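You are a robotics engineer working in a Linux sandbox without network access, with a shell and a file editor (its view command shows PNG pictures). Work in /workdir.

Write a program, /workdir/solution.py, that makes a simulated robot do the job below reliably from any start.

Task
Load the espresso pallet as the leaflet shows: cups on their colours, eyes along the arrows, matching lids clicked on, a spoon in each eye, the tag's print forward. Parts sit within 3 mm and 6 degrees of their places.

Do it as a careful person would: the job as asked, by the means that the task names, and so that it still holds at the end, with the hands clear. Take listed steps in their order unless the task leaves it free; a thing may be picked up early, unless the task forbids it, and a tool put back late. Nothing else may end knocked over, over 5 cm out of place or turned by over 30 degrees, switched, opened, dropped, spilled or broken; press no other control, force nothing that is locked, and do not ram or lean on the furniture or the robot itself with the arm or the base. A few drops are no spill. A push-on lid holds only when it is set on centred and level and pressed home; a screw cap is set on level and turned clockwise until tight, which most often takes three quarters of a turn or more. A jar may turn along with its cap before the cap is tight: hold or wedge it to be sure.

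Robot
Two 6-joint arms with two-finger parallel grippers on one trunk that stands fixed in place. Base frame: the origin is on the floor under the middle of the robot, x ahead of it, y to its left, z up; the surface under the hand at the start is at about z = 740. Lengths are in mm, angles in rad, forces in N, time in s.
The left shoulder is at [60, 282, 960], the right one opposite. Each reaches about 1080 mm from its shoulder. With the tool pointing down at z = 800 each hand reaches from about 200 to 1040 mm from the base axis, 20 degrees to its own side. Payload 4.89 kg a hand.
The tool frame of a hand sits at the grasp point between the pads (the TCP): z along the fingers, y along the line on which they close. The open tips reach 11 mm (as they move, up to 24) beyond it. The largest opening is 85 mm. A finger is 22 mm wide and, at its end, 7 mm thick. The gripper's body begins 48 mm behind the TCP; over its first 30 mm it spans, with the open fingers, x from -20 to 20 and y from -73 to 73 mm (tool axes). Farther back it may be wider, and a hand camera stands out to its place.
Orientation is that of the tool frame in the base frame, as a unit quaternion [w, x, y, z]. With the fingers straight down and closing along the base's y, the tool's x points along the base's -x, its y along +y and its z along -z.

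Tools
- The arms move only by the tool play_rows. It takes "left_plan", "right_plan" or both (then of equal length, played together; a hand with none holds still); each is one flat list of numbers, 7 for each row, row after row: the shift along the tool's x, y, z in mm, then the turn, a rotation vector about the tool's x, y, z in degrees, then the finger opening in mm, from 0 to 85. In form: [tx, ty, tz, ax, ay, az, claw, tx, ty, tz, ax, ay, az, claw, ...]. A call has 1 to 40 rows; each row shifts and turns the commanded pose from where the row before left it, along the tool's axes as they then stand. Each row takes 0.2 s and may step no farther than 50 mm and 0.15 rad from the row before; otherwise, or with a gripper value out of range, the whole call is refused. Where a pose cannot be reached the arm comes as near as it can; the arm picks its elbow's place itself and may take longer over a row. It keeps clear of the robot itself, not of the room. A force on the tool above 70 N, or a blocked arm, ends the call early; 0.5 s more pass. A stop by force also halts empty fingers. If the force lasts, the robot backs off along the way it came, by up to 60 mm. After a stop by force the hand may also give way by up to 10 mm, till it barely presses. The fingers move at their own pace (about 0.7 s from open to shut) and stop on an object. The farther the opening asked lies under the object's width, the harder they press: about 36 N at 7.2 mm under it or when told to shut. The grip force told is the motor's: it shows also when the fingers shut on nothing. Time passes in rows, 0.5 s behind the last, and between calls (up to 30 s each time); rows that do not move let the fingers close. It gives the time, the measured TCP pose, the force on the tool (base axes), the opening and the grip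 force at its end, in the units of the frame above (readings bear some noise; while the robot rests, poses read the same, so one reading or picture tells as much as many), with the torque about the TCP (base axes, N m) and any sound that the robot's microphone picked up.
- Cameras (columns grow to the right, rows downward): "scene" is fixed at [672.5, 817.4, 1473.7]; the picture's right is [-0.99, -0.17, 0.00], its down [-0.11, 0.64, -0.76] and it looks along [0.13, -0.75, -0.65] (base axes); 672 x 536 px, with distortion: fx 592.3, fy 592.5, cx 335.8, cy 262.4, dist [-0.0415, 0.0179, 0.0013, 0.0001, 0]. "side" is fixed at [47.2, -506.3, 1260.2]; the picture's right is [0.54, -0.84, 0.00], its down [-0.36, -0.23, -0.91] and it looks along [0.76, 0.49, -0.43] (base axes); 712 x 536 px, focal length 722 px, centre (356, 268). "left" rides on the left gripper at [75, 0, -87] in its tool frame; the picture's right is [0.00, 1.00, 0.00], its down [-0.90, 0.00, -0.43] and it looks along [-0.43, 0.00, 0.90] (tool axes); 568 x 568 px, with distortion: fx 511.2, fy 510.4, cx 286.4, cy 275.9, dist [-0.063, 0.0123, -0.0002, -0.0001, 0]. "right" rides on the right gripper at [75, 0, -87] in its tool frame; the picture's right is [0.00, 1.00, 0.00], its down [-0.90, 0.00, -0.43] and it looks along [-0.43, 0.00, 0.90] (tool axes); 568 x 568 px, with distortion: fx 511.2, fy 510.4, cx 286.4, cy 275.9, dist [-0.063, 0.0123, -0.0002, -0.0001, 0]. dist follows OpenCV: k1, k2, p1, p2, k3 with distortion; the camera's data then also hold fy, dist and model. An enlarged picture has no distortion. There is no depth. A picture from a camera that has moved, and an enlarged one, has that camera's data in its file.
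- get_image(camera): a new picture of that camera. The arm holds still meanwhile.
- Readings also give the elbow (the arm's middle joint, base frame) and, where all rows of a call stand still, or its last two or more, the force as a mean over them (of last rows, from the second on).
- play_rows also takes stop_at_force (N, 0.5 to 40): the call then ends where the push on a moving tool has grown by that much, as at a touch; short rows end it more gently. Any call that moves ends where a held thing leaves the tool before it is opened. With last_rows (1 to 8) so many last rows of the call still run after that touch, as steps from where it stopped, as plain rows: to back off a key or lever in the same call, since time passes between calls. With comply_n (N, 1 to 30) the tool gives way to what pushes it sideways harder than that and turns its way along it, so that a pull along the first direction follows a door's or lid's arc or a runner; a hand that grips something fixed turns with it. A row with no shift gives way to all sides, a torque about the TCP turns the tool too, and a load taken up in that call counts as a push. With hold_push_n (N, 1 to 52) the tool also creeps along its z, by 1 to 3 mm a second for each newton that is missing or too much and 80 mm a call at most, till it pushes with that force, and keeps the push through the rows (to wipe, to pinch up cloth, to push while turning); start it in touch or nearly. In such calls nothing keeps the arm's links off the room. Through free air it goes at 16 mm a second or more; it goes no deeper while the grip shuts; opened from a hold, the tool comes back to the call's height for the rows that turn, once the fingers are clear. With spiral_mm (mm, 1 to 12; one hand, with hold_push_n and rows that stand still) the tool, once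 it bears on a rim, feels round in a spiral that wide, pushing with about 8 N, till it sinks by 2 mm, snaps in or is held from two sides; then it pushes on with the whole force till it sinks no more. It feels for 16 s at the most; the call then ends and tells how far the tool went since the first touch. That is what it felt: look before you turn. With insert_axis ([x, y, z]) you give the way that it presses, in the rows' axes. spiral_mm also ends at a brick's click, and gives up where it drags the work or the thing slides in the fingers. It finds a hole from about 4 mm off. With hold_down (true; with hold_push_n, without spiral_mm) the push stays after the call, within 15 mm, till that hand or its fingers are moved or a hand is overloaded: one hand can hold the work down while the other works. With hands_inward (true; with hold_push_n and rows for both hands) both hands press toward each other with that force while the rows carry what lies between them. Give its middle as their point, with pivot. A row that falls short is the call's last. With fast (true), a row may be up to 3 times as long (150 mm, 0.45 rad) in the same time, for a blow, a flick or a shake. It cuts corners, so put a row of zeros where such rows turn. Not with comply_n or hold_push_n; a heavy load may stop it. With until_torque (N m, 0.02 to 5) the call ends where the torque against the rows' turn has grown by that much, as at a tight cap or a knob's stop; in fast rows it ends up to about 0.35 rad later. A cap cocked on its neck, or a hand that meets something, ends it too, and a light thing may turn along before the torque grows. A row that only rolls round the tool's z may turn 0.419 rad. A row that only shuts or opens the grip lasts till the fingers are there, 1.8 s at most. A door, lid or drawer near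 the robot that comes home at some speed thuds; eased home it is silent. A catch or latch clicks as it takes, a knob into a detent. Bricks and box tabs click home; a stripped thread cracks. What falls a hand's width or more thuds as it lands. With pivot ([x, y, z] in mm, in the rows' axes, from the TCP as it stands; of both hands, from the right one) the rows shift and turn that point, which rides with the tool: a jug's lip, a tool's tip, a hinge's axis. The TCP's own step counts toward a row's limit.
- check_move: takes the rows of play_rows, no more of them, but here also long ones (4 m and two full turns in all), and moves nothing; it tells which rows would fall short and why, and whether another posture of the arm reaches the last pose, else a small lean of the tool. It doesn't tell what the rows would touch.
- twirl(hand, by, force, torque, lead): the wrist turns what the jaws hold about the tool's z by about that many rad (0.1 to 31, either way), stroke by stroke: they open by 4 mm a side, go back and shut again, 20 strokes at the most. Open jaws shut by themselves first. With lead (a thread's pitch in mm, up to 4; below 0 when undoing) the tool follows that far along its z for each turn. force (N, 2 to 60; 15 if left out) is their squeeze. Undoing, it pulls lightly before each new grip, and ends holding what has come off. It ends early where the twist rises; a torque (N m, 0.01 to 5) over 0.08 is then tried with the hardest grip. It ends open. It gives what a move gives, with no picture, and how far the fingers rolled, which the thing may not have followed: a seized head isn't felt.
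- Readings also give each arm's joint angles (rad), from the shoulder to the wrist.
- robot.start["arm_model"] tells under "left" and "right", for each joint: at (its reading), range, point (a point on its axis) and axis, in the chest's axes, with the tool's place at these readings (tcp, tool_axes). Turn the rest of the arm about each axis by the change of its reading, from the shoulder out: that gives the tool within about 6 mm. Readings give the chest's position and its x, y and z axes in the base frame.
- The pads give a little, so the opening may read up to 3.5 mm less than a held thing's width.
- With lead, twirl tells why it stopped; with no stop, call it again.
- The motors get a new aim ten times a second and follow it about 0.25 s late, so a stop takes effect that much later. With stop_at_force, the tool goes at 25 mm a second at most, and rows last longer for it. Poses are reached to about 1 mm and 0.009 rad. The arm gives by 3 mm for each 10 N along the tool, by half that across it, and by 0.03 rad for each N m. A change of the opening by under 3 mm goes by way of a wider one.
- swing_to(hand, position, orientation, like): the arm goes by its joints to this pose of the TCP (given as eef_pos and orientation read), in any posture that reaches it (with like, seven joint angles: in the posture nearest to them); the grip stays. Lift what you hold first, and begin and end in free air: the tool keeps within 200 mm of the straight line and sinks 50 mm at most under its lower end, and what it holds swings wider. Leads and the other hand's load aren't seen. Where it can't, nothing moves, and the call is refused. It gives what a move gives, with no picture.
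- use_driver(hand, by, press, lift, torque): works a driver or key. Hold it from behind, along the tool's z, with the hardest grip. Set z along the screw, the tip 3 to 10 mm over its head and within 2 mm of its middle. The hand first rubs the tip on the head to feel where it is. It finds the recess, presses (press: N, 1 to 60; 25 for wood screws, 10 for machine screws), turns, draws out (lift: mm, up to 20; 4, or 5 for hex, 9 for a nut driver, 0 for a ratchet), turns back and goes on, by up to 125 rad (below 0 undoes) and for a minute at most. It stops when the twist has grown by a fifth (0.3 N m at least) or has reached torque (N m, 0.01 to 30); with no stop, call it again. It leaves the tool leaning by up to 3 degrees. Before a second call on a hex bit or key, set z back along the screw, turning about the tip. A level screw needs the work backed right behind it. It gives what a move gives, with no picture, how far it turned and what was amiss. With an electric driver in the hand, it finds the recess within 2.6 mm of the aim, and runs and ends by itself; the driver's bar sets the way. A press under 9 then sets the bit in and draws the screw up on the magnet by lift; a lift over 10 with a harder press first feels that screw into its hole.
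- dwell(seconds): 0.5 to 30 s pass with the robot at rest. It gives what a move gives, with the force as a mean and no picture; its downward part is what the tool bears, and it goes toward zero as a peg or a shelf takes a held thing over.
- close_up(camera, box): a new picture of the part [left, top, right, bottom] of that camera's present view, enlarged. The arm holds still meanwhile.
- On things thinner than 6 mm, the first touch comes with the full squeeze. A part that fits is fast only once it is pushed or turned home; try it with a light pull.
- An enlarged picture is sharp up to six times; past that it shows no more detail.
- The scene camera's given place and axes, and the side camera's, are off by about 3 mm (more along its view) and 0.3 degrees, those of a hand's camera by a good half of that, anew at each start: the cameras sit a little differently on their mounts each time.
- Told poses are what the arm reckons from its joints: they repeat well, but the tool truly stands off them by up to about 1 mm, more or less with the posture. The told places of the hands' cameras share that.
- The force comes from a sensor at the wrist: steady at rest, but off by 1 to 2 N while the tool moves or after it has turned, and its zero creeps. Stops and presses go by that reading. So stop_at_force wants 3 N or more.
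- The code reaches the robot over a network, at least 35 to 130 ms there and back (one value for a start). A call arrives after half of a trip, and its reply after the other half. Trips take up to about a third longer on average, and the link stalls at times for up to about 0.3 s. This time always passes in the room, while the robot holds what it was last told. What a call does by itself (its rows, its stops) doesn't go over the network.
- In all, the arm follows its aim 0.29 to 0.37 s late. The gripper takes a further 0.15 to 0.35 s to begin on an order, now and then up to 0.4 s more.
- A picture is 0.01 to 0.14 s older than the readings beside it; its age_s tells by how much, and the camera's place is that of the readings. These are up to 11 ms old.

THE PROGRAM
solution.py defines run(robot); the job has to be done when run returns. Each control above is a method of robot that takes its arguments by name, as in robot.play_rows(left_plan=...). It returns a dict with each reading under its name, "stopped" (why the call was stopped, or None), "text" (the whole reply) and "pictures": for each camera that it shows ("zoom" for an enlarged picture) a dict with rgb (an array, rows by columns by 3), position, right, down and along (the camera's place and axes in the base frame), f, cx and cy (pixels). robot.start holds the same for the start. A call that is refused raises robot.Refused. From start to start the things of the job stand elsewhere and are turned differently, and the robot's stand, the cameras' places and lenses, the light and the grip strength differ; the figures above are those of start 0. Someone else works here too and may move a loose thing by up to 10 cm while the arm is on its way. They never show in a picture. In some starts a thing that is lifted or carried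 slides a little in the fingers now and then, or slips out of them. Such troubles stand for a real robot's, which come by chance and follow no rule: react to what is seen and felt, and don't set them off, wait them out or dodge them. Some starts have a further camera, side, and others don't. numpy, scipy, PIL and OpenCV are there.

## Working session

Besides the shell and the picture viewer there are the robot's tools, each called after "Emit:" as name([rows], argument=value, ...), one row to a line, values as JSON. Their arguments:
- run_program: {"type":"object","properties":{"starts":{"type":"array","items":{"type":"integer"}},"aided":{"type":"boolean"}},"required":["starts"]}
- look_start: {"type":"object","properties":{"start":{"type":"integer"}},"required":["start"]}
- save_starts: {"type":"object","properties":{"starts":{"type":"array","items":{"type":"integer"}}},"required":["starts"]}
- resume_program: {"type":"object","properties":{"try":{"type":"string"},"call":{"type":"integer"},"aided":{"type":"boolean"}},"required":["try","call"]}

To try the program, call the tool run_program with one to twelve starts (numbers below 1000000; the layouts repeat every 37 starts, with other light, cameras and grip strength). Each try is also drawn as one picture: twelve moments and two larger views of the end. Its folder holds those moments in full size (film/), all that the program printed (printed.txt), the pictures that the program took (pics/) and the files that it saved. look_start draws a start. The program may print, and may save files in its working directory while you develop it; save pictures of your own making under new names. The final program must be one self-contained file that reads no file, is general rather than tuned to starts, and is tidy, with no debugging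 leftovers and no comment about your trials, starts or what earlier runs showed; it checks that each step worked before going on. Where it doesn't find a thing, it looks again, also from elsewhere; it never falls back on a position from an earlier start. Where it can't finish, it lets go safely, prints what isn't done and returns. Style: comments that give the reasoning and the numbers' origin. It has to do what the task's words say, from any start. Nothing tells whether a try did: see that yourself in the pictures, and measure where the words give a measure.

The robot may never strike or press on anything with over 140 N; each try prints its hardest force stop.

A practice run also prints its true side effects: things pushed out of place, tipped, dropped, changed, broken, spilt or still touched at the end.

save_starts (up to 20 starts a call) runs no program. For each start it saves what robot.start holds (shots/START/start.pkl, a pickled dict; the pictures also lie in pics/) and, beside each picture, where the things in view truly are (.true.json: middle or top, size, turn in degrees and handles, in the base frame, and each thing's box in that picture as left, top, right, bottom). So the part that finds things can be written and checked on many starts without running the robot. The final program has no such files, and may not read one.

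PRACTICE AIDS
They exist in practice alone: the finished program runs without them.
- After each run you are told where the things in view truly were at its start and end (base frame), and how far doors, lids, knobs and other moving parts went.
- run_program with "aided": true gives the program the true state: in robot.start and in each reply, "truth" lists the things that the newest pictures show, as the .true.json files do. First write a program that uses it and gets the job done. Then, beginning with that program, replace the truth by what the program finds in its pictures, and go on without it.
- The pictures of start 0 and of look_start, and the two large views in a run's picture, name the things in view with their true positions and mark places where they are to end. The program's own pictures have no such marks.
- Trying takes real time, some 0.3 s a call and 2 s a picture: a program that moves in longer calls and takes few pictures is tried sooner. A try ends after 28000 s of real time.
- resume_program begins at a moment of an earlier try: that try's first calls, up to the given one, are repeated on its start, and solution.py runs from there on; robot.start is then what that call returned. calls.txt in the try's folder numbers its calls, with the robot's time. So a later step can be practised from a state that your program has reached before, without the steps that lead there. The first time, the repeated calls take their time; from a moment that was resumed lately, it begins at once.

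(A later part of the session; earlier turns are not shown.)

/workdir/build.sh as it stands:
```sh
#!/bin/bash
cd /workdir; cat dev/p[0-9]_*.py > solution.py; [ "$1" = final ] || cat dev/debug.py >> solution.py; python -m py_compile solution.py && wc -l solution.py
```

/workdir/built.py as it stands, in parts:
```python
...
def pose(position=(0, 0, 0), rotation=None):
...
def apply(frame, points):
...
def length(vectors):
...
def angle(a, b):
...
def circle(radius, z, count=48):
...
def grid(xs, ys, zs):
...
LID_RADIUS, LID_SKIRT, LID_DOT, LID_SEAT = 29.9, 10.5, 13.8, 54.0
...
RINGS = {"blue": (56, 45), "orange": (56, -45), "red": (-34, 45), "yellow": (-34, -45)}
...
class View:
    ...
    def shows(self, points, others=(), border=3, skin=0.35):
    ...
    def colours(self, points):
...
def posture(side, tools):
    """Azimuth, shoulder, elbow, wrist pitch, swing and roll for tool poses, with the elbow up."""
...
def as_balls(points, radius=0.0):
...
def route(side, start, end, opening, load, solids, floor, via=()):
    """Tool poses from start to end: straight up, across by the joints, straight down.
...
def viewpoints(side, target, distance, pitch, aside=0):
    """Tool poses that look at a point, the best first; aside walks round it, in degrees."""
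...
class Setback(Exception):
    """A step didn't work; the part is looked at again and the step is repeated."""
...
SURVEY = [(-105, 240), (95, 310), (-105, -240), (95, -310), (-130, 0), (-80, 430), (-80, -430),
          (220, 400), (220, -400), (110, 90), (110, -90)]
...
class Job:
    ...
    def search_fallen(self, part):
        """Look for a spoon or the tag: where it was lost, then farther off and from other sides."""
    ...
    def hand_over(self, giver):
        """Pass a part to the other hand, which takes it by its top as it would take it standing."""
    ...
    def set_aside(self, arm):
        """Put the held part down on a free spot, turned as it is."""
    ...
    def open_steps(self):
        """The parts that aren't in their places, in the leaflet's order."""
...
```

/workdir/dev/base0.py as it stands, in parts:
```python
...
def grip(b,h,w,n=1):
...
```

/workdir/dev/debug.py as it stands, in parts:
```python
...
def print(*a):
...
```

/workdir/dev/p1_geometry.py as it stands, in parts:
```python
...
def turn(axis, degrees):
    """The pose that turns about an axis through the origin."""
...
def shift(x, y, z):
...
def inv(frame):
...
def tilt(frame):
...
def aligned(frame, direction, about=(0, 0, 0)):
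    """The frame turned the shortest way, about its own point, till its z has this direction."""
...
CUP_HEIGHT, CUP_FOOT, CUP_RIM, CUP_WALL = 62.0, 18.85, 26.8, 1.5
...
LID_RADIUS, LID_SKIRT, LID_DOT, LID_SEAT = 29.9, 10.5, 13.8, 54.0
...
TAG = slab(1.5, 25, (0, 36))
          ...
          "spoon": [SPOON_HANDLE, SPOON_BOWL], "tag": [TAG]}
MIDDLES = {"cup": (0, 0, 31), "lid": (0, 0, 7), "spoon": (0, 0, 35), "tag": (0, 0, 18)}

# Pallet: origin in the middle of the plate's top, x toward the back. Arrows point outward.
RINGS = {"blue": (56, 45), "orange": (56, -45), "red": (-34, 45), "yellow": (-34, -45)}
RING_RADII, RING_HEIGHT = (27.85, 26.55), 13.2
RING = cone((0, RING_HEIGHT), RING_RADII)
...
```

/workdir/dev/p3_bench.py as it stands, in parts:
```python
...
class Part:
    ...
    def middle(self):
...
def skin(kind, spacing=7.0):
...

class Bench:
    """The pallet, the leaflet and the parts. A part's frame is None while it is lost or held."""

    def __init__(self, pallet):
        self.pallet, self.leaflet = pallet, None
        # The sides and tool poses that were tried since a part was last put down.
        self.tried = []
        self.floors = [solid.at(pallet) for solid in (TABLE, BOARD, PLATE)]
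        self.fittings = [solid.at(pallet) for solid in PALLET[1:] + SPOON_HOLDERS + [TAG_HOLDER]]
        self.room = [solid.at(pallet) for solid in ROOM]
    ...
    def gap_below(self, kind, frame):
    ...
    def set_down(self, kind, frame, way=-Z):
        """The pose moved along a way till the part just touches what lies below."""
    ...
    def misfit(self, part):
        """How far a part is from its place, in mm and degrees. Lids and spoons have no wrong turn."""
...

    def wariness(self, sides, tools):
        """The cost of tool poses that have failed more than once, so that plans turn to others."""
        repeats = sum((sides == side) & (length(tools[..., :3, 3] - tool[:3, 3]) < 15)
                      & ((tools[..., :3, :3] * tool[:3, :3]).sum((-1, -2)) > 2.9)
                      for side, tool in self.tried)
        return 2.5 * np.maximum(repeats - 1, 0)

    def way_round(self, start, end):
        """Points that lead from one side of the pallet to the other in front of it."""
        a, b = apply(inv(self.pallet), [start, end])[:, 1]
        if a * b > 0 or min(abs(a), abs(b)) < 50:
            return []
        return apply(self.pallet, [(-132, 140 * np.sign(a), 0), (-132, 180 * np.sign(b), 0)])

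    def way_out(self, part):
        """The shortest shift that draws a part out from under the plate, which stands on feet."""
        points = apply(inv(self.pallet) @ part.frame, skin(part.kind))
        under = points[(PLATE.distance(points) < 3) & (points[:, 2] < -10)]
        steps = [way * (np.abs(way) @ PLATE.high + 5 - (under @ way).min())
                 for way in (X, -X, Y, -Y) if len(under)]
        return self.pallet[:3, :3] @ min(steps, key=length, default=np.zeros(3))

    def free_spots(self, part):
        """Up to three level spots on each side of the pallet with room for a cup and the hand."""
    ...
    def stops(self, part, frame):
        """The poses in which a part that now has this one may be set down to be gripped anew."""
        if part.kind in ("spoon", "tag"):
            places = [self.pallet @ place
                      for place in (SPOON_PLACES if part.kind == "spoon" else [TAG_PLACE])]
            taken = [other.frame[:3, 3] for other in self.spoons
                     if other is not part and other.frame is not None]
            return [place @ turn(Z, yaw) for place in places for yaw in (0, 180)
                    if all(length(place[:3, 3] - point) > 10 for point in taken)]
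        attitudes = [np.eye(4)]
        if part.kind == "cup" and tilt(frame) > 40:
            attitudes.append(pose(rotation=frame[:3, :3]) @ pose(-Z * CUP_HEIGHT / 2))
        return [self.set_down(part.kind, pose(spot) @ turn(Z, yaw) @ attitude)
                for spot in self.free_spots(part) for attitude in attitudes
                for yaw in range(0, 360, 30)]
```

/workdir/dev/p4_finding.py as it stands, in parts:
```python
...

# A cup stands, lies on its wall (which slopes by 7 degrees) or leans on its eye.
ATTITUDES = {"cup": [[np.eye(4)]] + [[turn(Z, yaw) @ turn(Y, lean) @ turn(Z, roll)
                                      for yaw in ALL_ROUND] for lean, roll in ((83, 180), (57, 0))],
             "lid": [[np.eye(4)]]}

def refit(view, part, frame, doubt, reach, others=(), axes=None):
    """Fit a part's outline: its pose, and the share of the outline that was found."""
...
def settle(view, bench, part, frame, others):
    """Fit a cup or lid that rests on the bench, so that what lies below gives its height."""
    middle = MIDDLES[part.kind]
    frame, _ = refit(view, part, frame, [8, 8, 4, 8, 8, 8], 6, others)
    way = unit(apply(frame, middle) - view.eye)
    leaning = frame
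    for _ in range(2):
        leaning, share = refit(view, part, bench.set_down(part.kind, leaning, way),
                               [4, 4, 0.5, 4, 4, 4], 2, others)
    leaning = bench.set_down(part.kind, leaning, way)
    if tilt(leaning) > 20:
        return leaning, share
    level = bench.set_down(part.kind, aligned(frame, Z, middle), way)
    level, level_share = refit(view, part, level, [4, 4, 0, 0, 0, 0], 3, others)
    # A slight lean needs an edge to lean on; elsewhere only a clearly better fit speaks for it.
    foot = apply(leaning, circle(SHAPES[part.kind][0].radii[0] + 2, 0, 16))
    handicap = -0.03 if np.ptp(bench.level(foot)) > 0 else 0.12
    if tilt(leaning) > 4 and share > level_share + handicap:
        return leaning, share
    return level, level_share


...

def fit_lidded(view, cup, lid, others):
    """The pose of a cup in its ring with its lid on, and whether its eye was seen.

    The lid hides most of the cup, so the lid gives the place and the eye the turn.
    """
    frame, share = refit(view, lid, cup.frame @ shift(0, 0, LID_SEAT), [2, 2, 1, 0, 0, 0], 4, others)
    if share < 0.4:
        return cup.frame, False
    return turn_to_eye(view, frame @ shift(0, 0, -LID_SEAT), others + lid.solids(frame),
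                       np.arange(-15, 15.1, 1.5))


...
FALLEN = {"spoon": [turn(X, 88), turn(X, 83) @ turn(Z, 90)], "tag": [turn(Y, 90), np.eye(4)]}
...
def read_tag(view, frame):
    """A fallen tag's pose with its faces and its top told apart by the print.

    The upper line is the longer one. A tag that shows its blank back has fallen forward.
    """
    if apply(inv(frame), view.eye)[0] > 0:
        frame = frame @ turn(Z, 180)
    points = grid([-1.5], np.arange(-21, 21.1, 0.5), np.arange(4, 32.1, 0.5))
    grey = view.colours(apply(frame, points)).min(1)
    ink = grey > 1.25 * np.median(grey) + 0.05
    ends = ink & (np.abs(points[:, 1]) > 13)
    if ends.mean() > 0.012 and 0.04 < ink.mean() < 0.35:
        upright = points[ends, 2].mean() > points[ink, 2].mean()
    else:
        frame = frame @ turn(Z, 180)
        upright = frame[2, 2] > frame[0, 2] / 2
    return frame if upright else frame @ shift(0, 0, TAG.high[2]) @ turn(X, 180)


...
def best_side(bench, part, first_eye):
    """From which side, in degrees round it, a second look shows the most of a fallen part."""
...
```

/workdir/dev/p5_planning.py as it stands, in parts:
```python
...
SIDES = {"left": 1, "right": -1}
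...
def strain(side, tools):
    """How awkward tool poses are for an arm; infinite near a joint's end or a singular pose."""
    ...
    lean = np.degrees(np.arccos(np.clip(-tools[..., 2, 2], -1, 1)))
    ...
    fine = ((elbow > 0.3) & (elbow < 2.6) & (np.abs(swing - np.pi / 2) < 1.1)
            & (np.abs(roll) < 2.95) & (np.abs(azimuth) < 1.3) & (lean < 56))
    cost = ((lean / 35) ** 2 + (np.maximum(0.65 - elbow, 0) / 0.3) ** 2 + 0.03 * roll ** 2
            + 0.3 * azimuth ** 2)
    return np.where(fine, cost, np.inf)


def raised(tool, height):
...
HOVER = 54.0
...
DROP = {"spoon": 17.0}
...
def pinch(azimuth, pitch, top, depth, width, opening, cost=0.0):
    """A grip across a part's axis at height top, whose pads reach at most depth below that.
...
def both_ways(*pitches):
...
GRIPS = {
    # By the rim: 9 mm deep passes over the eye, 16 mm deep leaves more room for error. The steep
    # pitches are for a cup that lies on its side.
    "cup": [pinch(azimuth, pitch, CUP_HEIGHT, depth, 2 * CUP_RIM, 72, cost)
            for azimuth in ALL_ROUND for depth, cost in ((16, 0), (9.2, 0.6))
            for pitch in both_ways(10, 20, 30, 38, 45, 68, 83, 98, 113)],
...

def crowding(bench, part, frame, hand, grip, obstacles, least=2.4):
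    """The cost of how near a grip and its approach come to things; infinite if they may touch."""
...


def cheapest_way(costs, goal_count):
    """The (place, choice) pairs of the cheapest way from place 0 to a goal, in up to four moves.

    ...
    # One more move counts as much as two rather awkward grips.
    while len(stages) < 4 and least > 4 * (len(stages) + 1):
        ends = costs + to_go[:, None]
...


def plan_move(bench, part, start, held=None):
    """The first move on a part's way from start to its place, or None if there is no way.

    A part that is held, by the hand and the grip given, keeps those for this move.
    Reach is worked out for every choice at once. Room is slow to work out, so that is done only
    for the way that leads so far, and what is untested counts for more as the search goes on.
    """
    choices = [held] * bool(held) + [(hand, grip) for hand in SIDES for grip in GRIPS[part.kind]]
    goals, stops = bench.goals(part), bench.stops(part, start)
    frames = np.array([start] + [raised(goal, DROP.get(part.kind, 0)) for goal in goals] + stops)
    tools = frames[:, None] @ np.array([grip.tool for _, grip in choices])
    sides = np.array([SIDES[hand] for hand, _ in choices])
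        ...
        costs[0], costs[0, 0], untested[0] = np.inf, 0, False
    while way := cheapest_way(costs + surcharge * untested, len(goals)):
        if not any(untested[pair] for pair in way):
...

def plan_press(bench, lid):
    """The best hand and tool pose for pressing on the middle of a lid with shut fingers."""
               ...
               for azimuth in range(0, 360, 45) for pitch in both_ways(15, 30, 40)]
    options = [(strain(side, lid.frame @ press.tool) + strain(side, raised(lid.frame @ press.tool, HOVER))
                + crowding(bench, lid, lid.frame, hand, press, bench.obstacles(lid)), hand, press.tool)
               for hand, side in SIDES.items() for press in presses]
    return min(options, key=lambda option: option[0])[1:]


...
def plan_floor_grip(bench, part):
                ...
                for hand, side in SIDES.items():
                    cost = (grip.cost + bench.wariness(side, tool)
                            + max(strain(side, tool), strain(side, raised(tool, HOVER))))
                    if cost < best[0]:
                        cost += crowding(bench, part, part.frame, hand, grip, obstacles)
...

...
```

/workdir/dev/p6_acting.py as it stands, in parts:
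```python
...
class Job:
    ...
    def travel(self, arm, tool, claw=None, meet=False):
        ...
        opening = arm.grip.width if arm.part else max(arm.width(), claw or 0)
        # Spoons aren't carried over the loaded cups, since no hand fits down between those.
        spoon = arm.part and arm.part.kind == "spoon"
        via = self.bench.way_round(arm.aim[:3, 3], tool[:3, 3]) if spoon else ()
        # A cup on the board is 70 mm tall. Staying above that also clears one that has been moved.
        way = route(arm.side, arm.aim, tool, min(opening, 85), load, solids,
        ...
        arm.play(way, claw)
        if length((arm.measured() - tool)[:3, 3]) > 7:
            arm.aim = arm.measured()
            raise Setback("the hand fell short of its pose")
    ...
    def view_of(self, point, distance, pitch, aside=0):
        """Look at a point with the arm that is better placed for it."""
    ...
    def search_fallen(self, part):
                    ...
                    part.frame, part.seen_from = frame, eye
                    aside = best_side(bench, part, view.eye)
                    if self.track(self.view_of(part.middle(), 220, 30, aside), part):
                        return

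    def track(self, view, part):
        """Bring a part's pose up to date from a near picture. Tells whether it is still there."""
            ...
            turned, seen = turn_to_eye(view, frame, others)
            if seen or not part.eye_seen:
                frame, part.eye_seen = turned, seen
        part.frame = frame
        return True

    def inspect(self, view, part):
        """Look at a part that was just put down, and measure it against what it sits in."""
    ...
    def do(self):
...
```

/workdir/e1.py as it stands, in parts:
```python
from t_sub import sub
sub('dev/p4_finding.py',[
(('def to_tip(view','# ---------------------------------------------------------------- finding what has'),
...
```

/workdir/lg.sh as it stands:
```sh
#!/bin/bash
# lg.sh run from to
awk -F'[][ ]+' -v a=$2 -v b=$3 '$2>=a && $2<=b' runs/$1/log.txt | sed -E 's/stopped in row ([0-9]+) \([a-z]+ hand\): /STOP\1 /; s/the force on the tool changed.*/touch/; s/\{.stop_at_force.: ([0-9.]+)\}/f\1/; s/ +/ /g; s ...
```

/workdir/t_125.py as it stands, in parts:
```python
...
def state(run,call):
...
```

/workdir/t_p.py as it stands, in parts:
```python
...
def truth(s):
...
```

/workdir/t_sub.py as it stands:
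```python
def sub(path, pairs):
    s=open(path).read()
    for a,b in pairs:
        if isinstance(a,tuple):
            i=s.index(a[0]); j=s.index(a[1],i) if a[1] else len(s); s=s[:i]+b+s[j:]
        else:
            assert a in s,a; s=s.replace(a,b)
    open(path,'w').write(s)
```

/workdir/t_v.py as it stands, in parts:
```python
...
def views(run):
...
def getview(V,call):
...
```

```bash
cd /workdir && export OMP_NUM_THREADS=1 OPENBLAS_NUM_THREADS=1; cat > t_lay.py <<'E'
from t_p import *
im=np.full((700,1200,3),255,np.uint8)
px=lambda p:(int(600-p[1]),int(400-p[0]))
for s,(x0,x1,y0,y1) in (('t',(-231,400,-600,600)),('b',(-155,125,-335,335)),('p',(-105,105,-100,100))): cv2.rectangle(im,px((x0,y0)),px((x1,y1)),(0,0,0),1)
seps=[]
for s in range(37):
    th=truth(s); tag=[t for t in th if t['name']=='batch tag'][0]; P=np.array(tag['centre'][:2])+(115,-220)
    pts=[]
    for t in th:
        c=np.array(t['centre'][:2])-P
        if t['name']=='espresso cup':
            cv2.circle(im,px(c),5,(255,0,0) if t['tilt']>20 else (0,0,255),-1); pts.append(c)
            if t['tilt']>20: print(s,P.round(),c.round(),t['tilt'],round(t['yaw']))
        elif t['name']=='espresso lid': cv2.circle(im,px(c),4,(0,160,0),-1); pts.append(c)
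        elif 'leaf' in t['name']: cv2.line(im,px(c+(0,210)),px(c-(0,210)),(200,200,200),1)
    d=[length(a-b) for i,a in enumerate(pts) for b in pts[:i]]; seps.append(min(d))
print(np.sort(seps).round()); print({t['name'] for t in th})
cv2.imwrite('v/a.png',im[...,::-1])
E
python t_lay.py; grep -h "pallet \[" runs/02[134]*/log.txt | sed -E 's/.*pallet \[ *([-0-9.]+) +([-0-9.]+).*leaflet \[ *([-0-9.]+) +([-0-9.]+).*h([-0-9.]+) T.*/\1 \2 \3 \4 \5/' | awk '{printf "(%d,%d,%d,%d,%.0f) ", $1,$2,$3-$1,$4-$2,$5}'
```

```text
0 [815.  15.] [-218.  144.] 83 127
3 [815. 115.] [-100.  390.] 57 112
8 [815.  15.] [-76. 383.] 83 13
9 [815.  65.] [-206.  262.] 83 86
9 [815.  65.] [-13. 389.] 83 -6
11 [815.  15.] [ 77. 391.] 83 163
12 [815. -35.] [170. 342.] 83 -32
14 [815. 115.] [199. 260.] 83 75
16 [815. 115.] [-117.  398.] 58 104
19 [815.  15.] [-206.  131.] 83 -110
20 [915. -85.] [-207.  169.] 83 85
21 [815. -85.] [ 48. 396.] 83 172
23 [865.  65.] [-41. 396.] 83 1
30 [815.  15.] [181. 345.] 83 94
36 [815.  15.] [-213.   46.] 84 -96
[ 76.  92.  93.  97.  99. 100. 100. 101. 102. 102. 104. 107. 107. 107. 108. 108. 109. 109. 110. 111. 112. 112. 114. 114. 121. 123. 124. 124. 124. 125. 126.
 137. 140. 141. 156. 158. 163.]
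{'espresso lid', 'cup set board', 'espresso pallet', 'espresso cup', 'batch tag', 'tasting spoon'}
(863,-36,210,-24,-3) (813,115,180,27,7) (815,14,195,67,-8) (866,-34,180,52,0) (815,-84,207,-11,-4) (815,15,199,19,-5) (815,115,171,43,-3) (814,14,190,-47,5) (813,115,180,-61,5) (815,15,208,-22,6) (865,63,189,30,6) (814,64,167,35,-4) (815,13,194,67,-8) (814,14,190,27,-2) (864,-85,168,44,-1) (814,16,154,36,1) (814,14,203,28,-8) (864,15,182,-25,-8) (815,64,189,27,-4) (915,114,175,16,8) (814,14,179,-38,1) (814,66,196,22,6) (865,15,171,-45,-0) (815,115,177,95,4) (815,14,157,77,2) (864,14,169,-46,-0) (814,-35,174,-47,6) (864,-34,205,19,0) (815,14,186,-52,2) (814,-35,214,17,-6) (815,14,191,-47,4) (815,116,208,3,0) (815,-35,188,0,5) (814,115,167,49,2) (814,64,210,8,-7) 
```

View /workdir/v/a.png

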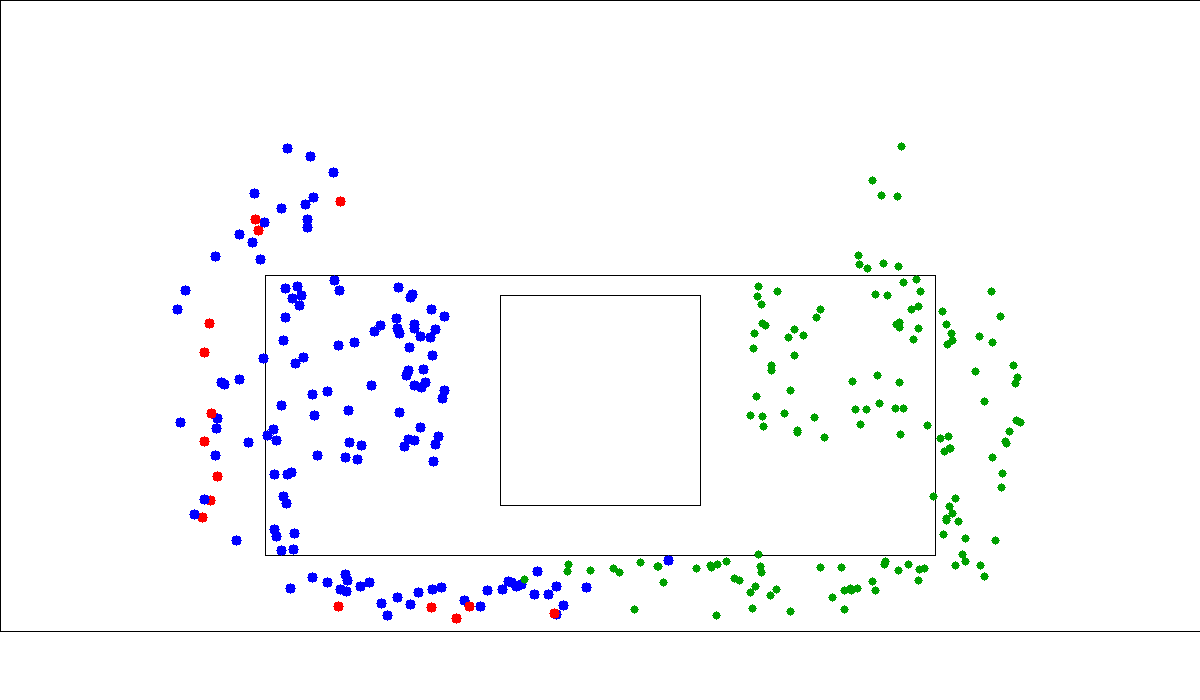

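```bash
cd /workdir && export OMP_NUM_THREADS=1 OPENBLAS_NUM_THREADS=1; for r in runs/02[0-4]*; do grep -h -B2 "PRINT.*fell short" $r/log.txt | grep play | sed -E 's/Tq.*//; s/ +/ /g' | sed "s/^/${r: -3} /" | head -6; done | head -40; cat > t_dot.py <<'E'
from t_v import *
res=[]
for r in sorted(glob.glob('runs/02[134]_*')):
    run=os.path.basename(r); V=views(run); calls=sorted(V)
    log=open(r+'/log.txt').read().split('\n')
    import re
    for l in log:
        m=re.match(r'\[ *(\d+) .*\] track (\w+) lid True \[(.*?)\] h(\S+) T(\S+) .*trueT (\d+)',l)
        if not m or int(m[1]) not in V or float(m[5])>3: continue
        view,v=getview(V,int(m[1])); up=pose([float(x) for x in m[3].split()])
        near=view.colours(apply(up,grid(np.arange(-3,3.1,.5),np.arange(-3,3.1,.5),[LID_DOT]))).max(1)
        ring=view.colours(apply(up,circle(9,LID_DOT))).max(1)
        res.append((m[2],int(m[6])>90,near.min()/np.median(ring),near.min()/np.percentile(ring,10),run,m[1],view.shows(apply(up,LID_DOT*Z))[0]))
for c in RINGS:
    for u in (False,True):
        a=np.array([x[2:4] for x in res if x[0]==c and x[1]==u])
        if len(a): print(c,u,len(a),np.percentile(a,[0,50,95,100],axis=0).T)
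print([x for x in res if not x[1] and x[2]>.75])
E
python t_dot.py
```

```text
115 [265 387.8] play r 2 claw 0.0 -> [872.1 -37.9 882.5] 
115 [1199 2374.2] play r 17 claw 85.0 -> [ 332. -302.7 1041.5] 
115 [1200 2378.1] play l 16 claw 85.0 -> [ 731.1 182. 1074.8] 
115 [1372 2789.8] play r 10 claw 85.0 -> [ 730. -204.3 1079.3] 
115 [1374 2793.3] play r 13 claw 85.0 -> [ 485.3 16. 1083. ] 
118 [369 810.8] play r 17 claw 85.0 -> [ 824.6 -431.6 1080.1] 
118 [371 814.5] play r 14 claw 85.0 -> [ 739.5 -44. 1084.1] 
118 [407 899.1] play l 11 claw 85.0 -> [ 503.3 206.2 1085.4] 
118 [409 902.3] play l 6 claw 85.0 -> [ 520.7 271.7 1076.9] 
122 [445 1010.3] play l 6 claw 85.0 -> [ 520.6 185.5 1076.7] 
122 [447 1013.4] play l 10 claw 85.0 -> [ 733.1 231.2 1075.7] 
122 [883 2032.1] play r 11 claw 85.0 -> [ 330.4 -307.9 1043.5] 
122 [884 2036.8] play l 19 claw 85.0 -> [ 868.7 303.2 1075. ] 
122 [958 2207.9] play r 10 claw 85.0 -> [ 725.6 -200.4 1083.1] 
122 [960 2211.9] play r 13 claw 85.0 -> [ 475.4 14.3 1084.7] 
blue False 63 [[0.23 0.32 0.37 0.4 ]
 [0.23 0.33 0.38 0.41]]
orange False 62 [[0.19 0.27 0.34 0.41]
 [0.19 0.28 0.35 0.77]]
orange True 1 [[0.99 0.99 0.99 0.99]
 [1.02 1.02 1.02 1.02]]
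red False 65 [[0.2  0.3  0.33 0.36]
 [0.22 0.31 0.34 0.36]]
yellow False 49 [[0.21 0.3  0.32 0.36]
 [0.23 0.31 0.34 0.36]]
yellow True 1 [[0.79 0.79 0.79 0.79]
 [0.91 0.91 0.91 0.91]]
[]
```

```bash
cd /workdir && export OMP_NUM_THREADS=1 OPENBLAS_NUM_THREADS=1; sed -n 1,6p runs/024_start122/calls.txt | cut -c1-200; ./lg.sh 024_start122 436 450 | cut -c1-130; cat > t_fs.py <<'E'
from t_125 import *
b=state('024_start122',447)
for aside in (0,35,-35):
  for x,y in SURVEY:
    p=apply(b.pallet,(x,y,0))
    for side in (1,-1):
        t=viewpoints(side,p,480,18,aside)
        if t and any(length(t[0][:2,3]-q)<45 for q in [(733,231),(868,303),(520,185),(475,14),(725,-200)]): print(aside,x,y,side,t[0][:3,3],posture(side,t[0]))
E
python t_fs.py
```

```text
1 3.7 s play_rows
2 6.5 s play_rows
3 6.5 s get_image
4 9.0 s play_rows
5 9.1 s get_image
6 13.4 s play_rows
[436 987.2] r 17 c85.0 -> [330.4 -307.3 1041.2] Tq [-5. -12. 1.] w 85.2 F [-0.8 0.5 0.8] 
[437 991.2] l 16 c85.0 -> [735.4 179.6 1076.1] Tq [0. -18. 1.] w 85.2 F [-0.3 -0.1 -1.6] 
[439 996.4] l 16 c85.0 -> [303.6 351.9 1038.5] Tq [8. 11. 0.] w 85.2 F [0.9 -0.3 -0.7] 
[440 1000.2] r 15 c85.0 -> [732.3 -151. 1080.3] Tq [-13. -16. -3.] w 85.2 F [-1.1 0.9 -0.2] 
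[442 1005.1] r 15 c85.0 -> [330. -307.1 1040.7] Tq [-14. -23. 4.] w 85.2 F [-1.7 1.2 1. ] 
[443 1008.3] l 12 c85.0 -> [514.8 250.2 1076.7] Tq [12. 1. 0.] w 85.2 F [0.4 -0.7 -0.5] 
[445 1010.3] l 6 c85.0 -> [520.6 185.5 1076.7] Tq [8. -4. 1.] w 85.2 F [0.4 -0.3 -1.2] 
[447 1013.4] l 10 c85.0 -> [733.1 231.2 1075.7] Tq [11. -7. -2.] w 85.2 F [0. -0.3 -1.1] 
[447 1013.4] PRINT red cup: the hand fell short of its pose; trying again
[448 1016.8] l 13 c85.0 -> [487.4 367.9 1078.3] Tq [7. -5. 2.] w 85.2 F [0.3 -0.5 -1.4] 
[450 1018.8] l 6 c85.0 -> [509.3 304.9 1078.1] Tq [-2. -9. -1.] w 85.2 F [0. 0.2 -1.3] 
35 -105 240 1 [ 517.05  181.66 1078.08] [-0.31 -0.06  1.89 -0.25  1.76 -0.65]
35 95 310 1 [ 728.86  225.97 1078.08] [-0.15  0.36  1.4  -0.25  1.76 -0.63]
35 95 -310 1 [ 723.29 -207.62 1078.08] [-0.63  0.98  0.38 -0.31  1.63 -0.18]
35 -130 0 1 [ 478.87    7.4  1078.08] [-0.63  0.11  1.72 -0.25  1.76 -0.64]
35 -80 430 -1 [ 723.04  212.37 1058.9 ] [ 0.53  0.99  0.41 -0.23  1.24 -0.95]
35 220 400 1 [ 865.34  297.35 1078.08] [-0.04  0.66  0.94 -0.25  1.76 -0.62]
-35 -105 240 -1 [ 507.49  215.18 1078.08] [ 0.84  0.56  1.11 -0.25  1.76  0.63]
-35 95 -310 -1 [ 725.77 -202.49 1078.08] [ 0.19  0.37  1.39 -0.25  1.76  0.63]
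-35 -130 0 -1 [ 478.74   15.48 1078.08] [ 0.66  0.15  1.67 -0.25  1.76  0.64]
-35 -80 -430 1 [ 719.33 -182.95 1058.9 ] [-0.5   0.88  0.61 -0.22  1.24  0.96]
```

```bash
cd /workdir && cp -r dev dev_bak1 && cat > e2.py <<'E'
from t_sub import sub
sub('dev/p1_geometry.py',[
('''MIDDLES = {"cup": (0, 0, 31), "lid": (0, 0, 7), "spoon": (0, 0, 35), "tag": (0, 0, 18)}
''','''MIDDLES = {"cup": (0, 0, 31), "lid": (0, 0, 7), "spoon": (0, 0, 35), "tag": (0, 0, 18)}
# What turns a part on its head and leaves its outline much as it was.
UPTURN = {kind: shift(0, 0, height) @ turn(X, 180)
          for kind, height in (("cup", CUP_HEIGHT), ("lid", LID_SKIRT), ("tag", TAG.high[2]))}
'''),
])
sub('dev/p3_bench.py',[
(('    def wariness(','    def way_round'),'''    def wariness(self, side, tools):
        """The cost of tool poses that have failed more than once, so that plans turn to others."""
        repeats = sum((length(tools[..., :3, 3] - tool[:3, 3]) < 15)
                      & ((tools[..., :3, :3] * tool[:3, :3]).sum((-1, -2)) > 2.9)
                      for whose, tool in self.tried if whose == side)
        return 2.5 * np.maximum(repeats - 1, 0)

'''),
(('    def way_round','    def way_out'),'''    def way_round(self, start, end):
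        """Points that lead from one side of the pallet to the other in front of it."""
        a, b = apply(inv(self.pallet), [start, end])
        if min(a[1], b[1]) > 20 or max(a[1], b[1]) < -20 or abs(b[1]) < 20:
            return []
        points = [(-138, 140 * np.sign(a[1]), 0)] * int(a[0] > -120 and abs(a[1]) > 50)
        return apply(self.pallet, points + [(-138, 180 * np.sign(b[1]), 0)])

'''),
(('        attitudes = [np.eye(4)]\n',None),'''        attitudes = [np.eye(4)]
        if tilt(frame) > 40:
            attitudes.append(pose(rotation=frame[:3, :3]))
        if tilt(frame) > 110 or (part.kind == "lid" and tilt(frame) > 40):
            attitudes += HALFWAY[part.kind]
        centred = inv(pose(MIDDLES[part.kind]))
        return [self.set_down(part.kind, pose(spot) @ turn(Z, yaw) @ attitude @ centred)
                for spot in self.free_spots(part) for attitude in attitudes
                for yaw in range(0, 360, 30)]
'''),
('''class Bench:
''','''# No hand can turn a part right over. A cup is laid on its side first, resting on its eye; a lid is
# let go at 56 degrees, from where it falls on its skirt (its balance is at about 72 degrees).
HALFWAY = {"cup": [turn(Y, 83) @ turn(Z, roll) for roll in (68, -68)],
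           "lid": [turn(Y, 56) @ turn(Z, roll) for roll in (0, 45, 90, 135)]}


class Bench:
'''),
])
sub('dev/p5_planning.py',[
('''(lean < 56))
    cost = ((lean / 35) ** 2 + (np.maximum(0.65 - elbow, 0) / 0.3) ** 2 + 0.03 * roll ** 2
            + 0.3 * azimuth ** 2)
''','''(lean < 67))
    cost = ((lean / 35) ** 2 + (np.maximum(lean - 54, 0) / 4) ** 2
            + (np.maximum(0.65 - elbow, 0) / 0.3) ** 2 + 0.03 * roll ** 2 + 0.3 * azimuth ** 2)
'''),
('''def crowding(''','''def upturned(kind, grips):
    return [grip._replace(tool=UPTURN[kind] @ grip.tool) for grip in grips]


# For a part that is hemmed in or stands on its head: fingers that open only 4 mm a side, grips on a
# lying cup's waist and on its foot, and grips on a lid from its edge or its hollow side.
RESCUE_GRIPS = {
    "cup": [grip._replace(opening=62) for grip in GRIPS["cup"]]
    + [pinch(azimuth, pitch, 27, 11, 47.5, 57, 1)
       for azimuth in ALL_ROUND for pitch in (68, 83, 98, 113, -68, -83, -98, -113)]
    + upturned("cup", [pinch(azimuth, pitch, CUP_HEIGHT, 19, 42, 54)
                       for azimuth in ALL_ROUND for pitch in both_ways(15, 30, 45, 55)]),
    "lid": [grip._replace(opening=68) for grip in GRIPS["lid"]]
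    + [pinch(azimuth, pitch, LID_SKIRT / 2, 11, 2 * LID_RADIUS, 68, 1)
       for azimuth in ALL_ROUND for pitch in (70, 90, 110, -70, -90, -110)]
    + upturned("lid", [pinch(azimuth, pitch, LID_SKIRT, 11, 2 * LID_RADIUS, 68)
                       for azimuth in ALL_ROUND for pitch in both_ways(15, 30, 45, 60)])}


def effort(bench, side, tools):
    """What it costs an arm to stand at tool poses and above them."""
    return (np.maximum(strain(side, tools), strain(side, raised(tools, HOVER)))
            + bench.wariness(side, tools))


def crowding('''),
('in up to four moves.','in up to five moves.'),
('while len(stages) < 4 and','while len(stages) < 5 and'),
(('def plan_move(','    while way := cheapest_way'),'''def first_move(bench, part, start, grips, held):
    """The first move on a part's way from start to its place with these grips, or None.

    Reach is worked out for every choice at once. Room is slow to work out, so that is done only
    for the way that leads so far, and what is untested counts for more as the search goes on.
    """
    choices = [(hand, grip) for hand in SIDES for grip in grips]
    goals, stops = bench.goals(part), bench.stops(part, start)
    frames = [start] + [raised(goal, DROP.get(part.kind, 0)) for goal in goals] + stops
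    tools = np.array([grip.tool for grip in grips])
    costs = np.array([np.concatenate([effort(bench, side, frame @ tools) for side in SIDES.values()])
                      for frame in frames]) + [grip.cost for _, grip in choices]
    untested, surcharge, obstacles = np.isfinite(costs), 0.0, bench.obstacles(part)
    if held:
        costs[0] = [0 if hand == held[0] and grip is held[1] else np.inf for hand, grip in choices]
        untested[0] = False
'''),
('''def plan_press(''','''def plan_move(bench, part, start, held=None):
    """As first_move, with the usual grips if they do. held is the hand and grip that have it."""
    for grips in (GRIPS, RESCUE_GRIPS):
        if part.kind in grips:
            choice = grips[part.kind] + [held[1]] if held else grips[part.kind]
            if move := first_move(bench, part, start, choice, held):
                return move
    return None


def plan_press('''),
(('    options = [(strain(side, lid.frame @ press.tool)','    return min(options'),'''    options = [(effort(bench, side, lid.frame @ press.tool)
                + crowding(bench, lid, lid.frame, hand, press, bench.obstacles(lid)), hand, press.tool)
               for hand, side in SIDES.items() for press in presses]
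'''),
('''                    cost = (grip.cost + bench.wariness(side, tool)
                            + max(strain(side, tool), strain(side, raised(tool, HOVER))))
''','''                    cost = grip.cost + effort(bench, side, tool)
'''),
])
sub('dev/p4_finding.py',[
('''# A cup stands, lies on its wall (which slopes by 7 degrees) or leans on its eye.
ATTITUDES = {"cup": [[np.eye(4)]] + [[turn(Z, yaw) @ turn(Y, lean) @ turn(Z, roll)
                                      for yaw in ALL_ROUND] for lean, roll in ((83, 180), (57, 0))],
''','''# A cup stands either way up, lies on its wall (which slopes by 7 degrees) or leans on its eye.
ATTITUDES = {"cup": [[np.eye(4)], [turn(X, 180)]]
             + [[turn(Z, yaw) @ turn(Y, lean) @ turn(Z, roll) for yaw in ALL_ROUND]
                for lean, roll in ((83, 180), (57, 0))],
'''),
('''    if tilt(leaning) > 20:
        return leaning, share
    level = bench.set_down(part.kind, aligned(frame, Z, middle), way)
''','''    lean = min(tilt(leaning), 180 - tilt(leaning))
    if lean > 20:
        return leaning, share
    level = bench.set_down(part.kind, aligned(frame, np.sign(frame[2, 2]) * Z, middle), way)
'''),
('if tilt(leaning) > 4 and share','if lean > 4 and share'),
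('''def fit_lidded(''','''def turn_to_dot(view, frame, others):
    """Turn a lid over if the picture says so: only its top has a dot, a third as bright as it."""
    facing = frame if apply(inv(frame), view.eye)[2] > 0 else frame @ UPTURN["lid"]
    around, span = apply(facing, circle(9, LID_DOT, 12)), np.arange(-3, 3.1, 0.5)
    if not view.shows(around, others).all():
        return frame
    darkest = view.colours(apply(facing, grid(span, span, [LID_DOT]))).max(1).min()
    dotted = darkest < 0.6 * np.median(view.colours(around).max(1))
    return facing if dotted else facing @ UPTURN["lid"]


def spot_on_cups(view, bench, lid):
    """The pose of a lid that lies on one of the cups, or None."""
    others = bench.obstacles(lid)
    for cup in bench.cups.values():
        if cup.frame is not None and tilt(cup.frame) < 10:
            frame, share = refit(view, lid, cup.frame @ shift(0, 0, LID_SEAT + 3),
                                 [5, 5, 3, 8, 8, 0], 7, others)
            if share > 0.5 and turn_to_dot(view, frame, others) is frame:
                return frame
    return None


def fit_lidded('''),
('frame @ shift(0, 0, TAG.high[2]) @ turn(X, 180)','frame @ UPTURN["tag"]'),
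])
sub('dev/p6_acting.py',[
('''        # Spoons aren't carried over the loaded cups, since no hand fits down between those.
        spoon = arm.part and arm.part.kind == "spoon"
        via = self.bench.way_round(arm.aim[:3, 3], tool[:3, 3]) if spoon else ()
''','''        # What could fall between the loaded cups isn't carried over them: no hand fits down there.
        small = arm.part and arm.part.kind in ("lid", "spoon")
        via = self.bench.way_round(arm.aim[:3, 3], tool[:3, 3]) if small else ()
'''),
('[:3, 3]) > 7:\n            arm.aim','[:3, 3]) > 12:\n            arm.aim'),
('''                    aside = best_side(bench, part, view.eye)
                    if self.track(self.view_of(part.middle(), 220, 30, aside), part):
                        return
''','''                    near = self.view_of(part.middle(), 220, 30, best_side(bench, part, view.eye))
                    if self.track(near, part):
                        if bench.misfit(part)[0] < 10:
                            self.inspect(near, part)
                        return
'''),
('''            if seen or not part.eye_seen:
                frame, part.eye_seen = turned, seen
        part.frame = frame
''','''            if seen or not part.eye_seen:
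                frame, part.eye_seen = turned, seen
        elif part.kind == "lid" and (turned := turn_to_dot(view, frame, others))[2] @ frame[2] < 0:
            pass
        part.frame = frame
'''),
])
E
echo
```

```text
(no output)
```

```bash
cd /workdir && diff -rq dev dev_bak1; python - <<'E'
s=open('e2.py').read()
i=s.index("('''            if seen or not part.eye_seen:")
s=s[:i]+r"""('''        elif bench.gap_below(part.kind, part.frame) > 5:
            frame, share = refit(view, part, part.frame, [2, 2, 1.5, 3, 3, 3], 4, others)
''',''),
('''                frame, part.eye_seen = turned, seen
        part.frame = frame
''','''                frame, part.eye_seen = turned, seen
        elif part.kind == "lid" and other_way_up(view, frame, others):
            frame, _ = settle(view, bench, part, frame @ UPTURN["lid"], others)
        part.frame = frame
'''),
('''        if part.frame is None and part.kind in FALLEN:
            self.search_fallen(part)
''','''        bench = self.bench
        if part.frame is None and part.kind == "lid" and part.last is not None:
            view = self.view_of(apply(bench.pallet, (10, 0, LID_SEAT)), 280, 15)
            part.frame = spot_on_cups(view, bench, part)
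        if part.frame is None and part.kind in FALLEN:
            self.search_fallen(part)
'''),
('''        if part.frame is None:
            raise Setback("it isn't to be seen")
''','''        if part.frame is None:
            # The whole bench has been searched from three sides; twice more is enough.
            part.tries += MOST_TRIES // 3
            raise Setback("it isn't to be seen")
'''),
('''                view = self.view_of(place, 480, 18, aside)
                for colour in {part.colour for part in best}:
                    for sure, part, frame in spot(view, bench, colour):
                        if sure > best.get(part, 1):
                            best[part], part.frame, part.eye_seen = sure, frame, False
''','''                with contextlib.suppress(Setback):
                    view = self.view_of(place, 480, 18, aside)
                    for colour in {part.colour for part in best}:
                        for sure, part, frame in spot(view, bench, colour):
                            if sure > best.get(part, 1):
                                best[part], part.frame, part.eye_seen = sure, frame, False
'''),
('''        if left > 5:
''','''        # A lying cup may come to rest early on an eye that is hidden beneath it.
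        if left > (5 if tilt(end) < 40 else 22):
'''),
('''        # One picture can't tell a slide along the fingers from one across them, so later tries
        # feel to either side.
        for aside in (0, 0, 2.2, -2.2):
''','''        # One picture can't tell a slide along the fingers from a slide or a turn across them, so
        # later tries feel to either side.
        for aside in (0, 0, 2.2, -2.2, 4.4, -4.4, 6.6, -6.6):
'''),
('slowly=1) < depth / 3:','slowly=1) < depth / 2:'),
('''        ends = [self.bench.set_down(part.kind, pose(spot - frame[:3, 3]) @ frame)
''','''        if part.kind == "tag" and tilt(frame) > 160:
            # On its head it can't be passed on, so it is let go aslant and falls flat.
            frame = frame @ turn(Y, 25)
        ends = [self.bench.set_down(part.kind, pose(spot - frame[:3, 3]) @ frame)
'''),
('''            if move is None:
                return self.hand_over(arm)
''','''            if move is None:
                return self.hand_over(arm) if part.kind in FALLEN else self.set_aside(arm)
'''),
(('        tries, troubled = collections.Counter(), False','            try:\n                if troubled'),'''        troubled = False
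        while parts := self.open_steps():
            parts[0].tries += 1
            if parts[0].tries > MOST_TRIES:
                raise Setback(f"the {parts[0]} can't be brought to its place")
'''),
('Work on the first open step till none is left. A toppled cup takes up to four moves.','Work on the first open step till none is left.'),
('''

FALL_SURVEY = [(-140, 0), (-120, 220), (-120, -220), (50, 170), (50, -170), (150, 0), (0, 380), (0, -380)]
''','''# Where to look for a fallen spoon or tag: all round the pallet.
FALL_SURVEY = [(-140, 0), (-120, 220), (-120, -220), (50, 170), (50, -170), (150, 0), (0, 380),
               (0, -380)]
# A toppled cup takes up to five moves, and each of them may have to be tried again.
MOST_TRIES = 18
'''),
('(110, 90), (110, -90)]\n#','(110, 90), (110, -90)]\n#'),
])
sub('dev/p3_bench.py',[('self.eye_seen = self.clicked = False\n','self.eye_seen = self.clicked = False\n        self.tries = 0\n')])
sub('dev/p4_finding.py',[
('''    '''+'"""'+'''Fit a cup or lid that rests on the bench, so that what lies below gives its height.'''+'"""'+'''
''','''    '''+'"""'+'''Fit a cup or lid. Unless it sits on some other thing, what lies below gives its height.'''+'"""'+'''
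    if bench.gap_below(part.kind, frame) > 5:
        return refit(view, part, frame, [2, 2, 1.5, 3, 3, 3], 4, others)
'''),
])
""".replace("'''+'\"\"\"'+'''",'"""') if False else None
E
sed -n '/^sub(.dev\/p6/,$p' e2.py | tail -12
```

```text
                        return
'''),
('''            if seen or not part.eye_seen:
                frame, part.eye_seen = turned, seen
        part.frame = frame
''','''            if seen or not part.eye_seen:
                frame, part.eye_seen = turned, seen
        elif part.kind == "lid" and (turned := turn_to_dot(view, frame, others))[2] @ frame[2] < 0:
            pass
        part.frame = frame
'''),
])  File "<stdin>", line 90
    """.replace("'''+'\"\"\"'+'''",'"""') if False else None
                              ^
SyntaxError: unterminated triple-quoted string literal (detected at line 90)
```

```bash
cd /workdir && python - <<'E'
s=open('e2.py').read()
i=s.index("('''            if seen or not part.eye_seen:")
open('e2.py','w').write(s[:i]+"])\n")
E
python e2.py && cat > e3.py <<'E'
from t_sub import sub
sub('dev/p6_acting.py',[
('''        elif bench.gap_below(part.kind, part.frame) > 5:
            frame, share = refit(view, part, part.frame, [2, 2, 1.5, 3, 3, 3], 4, others)
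''',''),
('''                frame, part.eye_seen = turned, seen
        part.frame = frame
''','''                frame, part.eye_seen = turned, seen
        elif part.kind == "lid" and other_way_up(view, frame, others):
            frame, _ = settle(view, bench, part, frame @ UPTURN["lid"], others)
        part.frame = frame
'''),
('''        if part.frame is None and part.kind in FALLEN:
            self.search_fallen(part)
''','''        if part.frame is None and part.kind == "lid" and part.last is not None:
            view = self.view_of(apply(self.bench.pallet, (10, 0, LID_SEAT)), 280, 15)
            part.frame = spot_on_cups(view, self.bench, part)
        if part.frame is None and part.kind in FALLEN:
            self.search_fallen(part)
'''),
('''        if part.frame is None:
            raise Setback("it isn't to be seen")
''','''        if part.frame is None:
            # The whole bench has been searched from three sides; twice more is enough.
            part.tries += MOST_TRIES // 3
            raise Setback("it isn't to be seen")
'''),
('''                view = self.view_of(place, 480, 18, aside)
                for colour in {part.colour for part in best}:
                    for sure, part, frame in spot(view, bench, colour):
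                        if sure > best.get(part, 1):
                            best[part], part.frame, part.eye_seen = sure, frame, False
''','''                with contextlib.suppress(Setback):
                    view = self.view_of(place, 480, 18, aside)
                    for colour in {part.colour for part in best}:
                        for sure, part, frame in spot(view, bench, colour):
                            if sure > best.get(part, 1):
                                best[part], part.frame, part.eye_seen = sure, frame, False
'''),
('''        if left > 5:
''','''        # A lying cup may come to rest early on an eye that is hidden beneath it.
        if left > (5 if tilt(end) < 40 else 22):
'''),
('''        # One picture can't tell a slide along the fingers from one across them, so later tries
        # feel to either side.
        for aside in (0, 0, 2.2, -2.2):
''','''        # One picture can't tell a slide along the fingers from a slide or a turn across them, so
        # later tries feel to either side.
        for aside in (0, 0, 2.2, -2.2, 4.4, -4.4, 6.6, -6.6):
'''),
('slowly=1) < depth / 3:','slowly=1) < depth / 2:'),
('''        ends = [self.bench.set_down(part.kind, pose(spot - frame[:3, 3]) @ frame)
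''','''        if part.kind == "tag" and tilt(frame) > 160:
            # On its head it can't be passed on, so it is let go aslant and falls flat.
            frame = frame @ turn(Y, 25)
        ends = [self.bench.set_down(part.kind, pose(spot - frame[:3, 3]) @ frame)
'''),
('''            if move is None:
                return self.hand_over(arm)
''','''            if move is None:
                return self.hand_over(arm) if part.kind in FALLEN else self.set_aside(arm)
'''),
(('        tries, troubled = collections.Counter(), False','            try:\n                if troubled'),'''        troubled = False
        while parts := self.open_steps():
            parts[0].tries += 1
            if parts[0].tries > MOST_TRIES:
                raise Setback(f"the {parts[0]} can't be brought to its place")
'''),
('Work on the first open step till none is left. A toppled cup takes up to four moves.','Work on the first open step till none is left.'),
('''

FALL_SURVEY = [(-140, 0), (-120, 220), (-120, -220), (50, 170), (50, -170), (150, 0), (0, 380), (0, -380)]
''','''# Where to look for a fallen spoon or tag: all round the pallet.
FALL_SURVEY = [(-140, 0), (-120, 220), (-120, -220), (50, 170), (50, -170), (150, 0), (0, 380),
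               (0, -380)]
# A toppled cup takes up to five moves, and each of them may have to be tried again.
MOST_TRIES = 18
'''),
])
sub('dev/p3_bench.py',[('self.eye_seen = self.clicked = False\n','self.eye_seen = self.clicked = False\n        self.tries = 0\n')])
sub('dev/p4_finding.py',[
('''    """Fit a cup or lid that rests on the bench, so that what lies below gives its height."""
''','''    """Fit a cup or lid. Unless it sits on some other thing, what lies below gives its height."""
    if bench.gap_below(part.kind, frame) > 5:
        return refit(view, part, frame, [2, 2, 1.5, 3, 3, 3], 4, others)
'''),
(('def turn_to_dot(','def spot_on_cups'),'''def other_way_up(view, frame, others):
    """Whether a lid lies the other way up than this: only its top has a dot, a third as bright."""
    slant = angle(apply(inv(frame), view.eye), Z)
    facing = frame if slant < 90 else frame @ UPTURN["lid"]
    around, span = apply(facing, circle(9, LID_DOT, 12)), np.arange(-3, 3.1, 0.5)
    if 55 < slant < 125 or not view.shows(around, others).all():
        return False
    darkest = view.colours(apply(facing, grid(span, span, [LID_DOT]))).max(1).min()
    return (darkest < 0.6 * np.median(view.colours(around).max(1))) != (slant < 90)


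'''),
('if share > 0.5 and turn_to_dot(view, frame, others) is frame:','if share > 0.5 and not other_way_up(view, frame, others):'),
])
E
python e3.py && ./build.sh && export OMP_NUM_THREADS=1 OPENBLAS_NUM_THREADS=1 && cat > t_res.py <<'E'
from t_125 import *
import time
def chain(b,p,verbose=True):
    out=[]; p.eye_seen=True
    for k in range(7):
        t0=time.time(); m=plan_move(b,p,p.frame)
        if m is None: out.append('FAIL %.1f'%(time.time()-t0)); return False,out
        hand,grip,end,final=m
        load=as_balls(apply(inv(grip.tool),skin(p.kind))); a,e=raised(p.frame@grip.tool,HOVER),raised(end@grip.tool,HOVER-10)
        via=b.way_round(a[:3,3],e[:3,3]) if p.kind in ('lid','spoon') else ()
        w=route(SIDES[hand],a,e,grip.width,load,b.obstacles(p)+b.floors,810,via)
        out.append(f"{hand[0]} w{grip.width:.0f}/{grip.opening} lean{180-tilt(a):.0f}>{180-tilt(e):.0f} T{tilt(p.frame):.0f}>{tilt(end):.0f} {time.time()-t0:.1f}s"+(' NOROUTE' if w is None else ''))
        if w is None: return False,out
        p.frame=end
        if p.kind=='lid' and 40<tilt(end)<70: p.frame=b.set_down('lid',pose(p.middle()))
        if final: return True,out
    return False,out+['LONG']
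if __name__=='__main__':
  for run,call,name,flip in (('024_start125',33,'orange cup',0),('024_start118',58,'blue lid',0),('024_start117',177,'yellow lid',1),('024_start122',1487,'yellow cup',0),('024_start126',447,'red lid',1),('024_start115',66,'orange lid',1),('024_start115',66,'red cup',1)):
    b=state(run,call); p=[p for p in b.parts if str(p)==name][0]
    if flip: p.frame=b.set_down(p.kind,p.frame@UPTURN[p.kind])
    print(run,name,chain(b,p))
E
python t_res.py
```

```text
2494 solution.py
024_start125 orange cup (True, ['l w48/57 lean16>16 T84>84 7.3s', 'l w54/72 lean47>38 T84>0 0.6s', 'l w54/72 lean10>10 T0>0 0.3s'])
024_start118 blue lid (False, ['FAIL 0.7'])
024_start117 yellow lid (False, ['FAIL 7.6'])
024_start122 yellow cup (False, ['FAIL 4.9'])
024_start126 red lid (False, ['FAIL 7.9'])
024_start115 orange lid (False, ['FAIL 15.9'])
024_start115 red cup (False, ['FAIL 67.9'])
```

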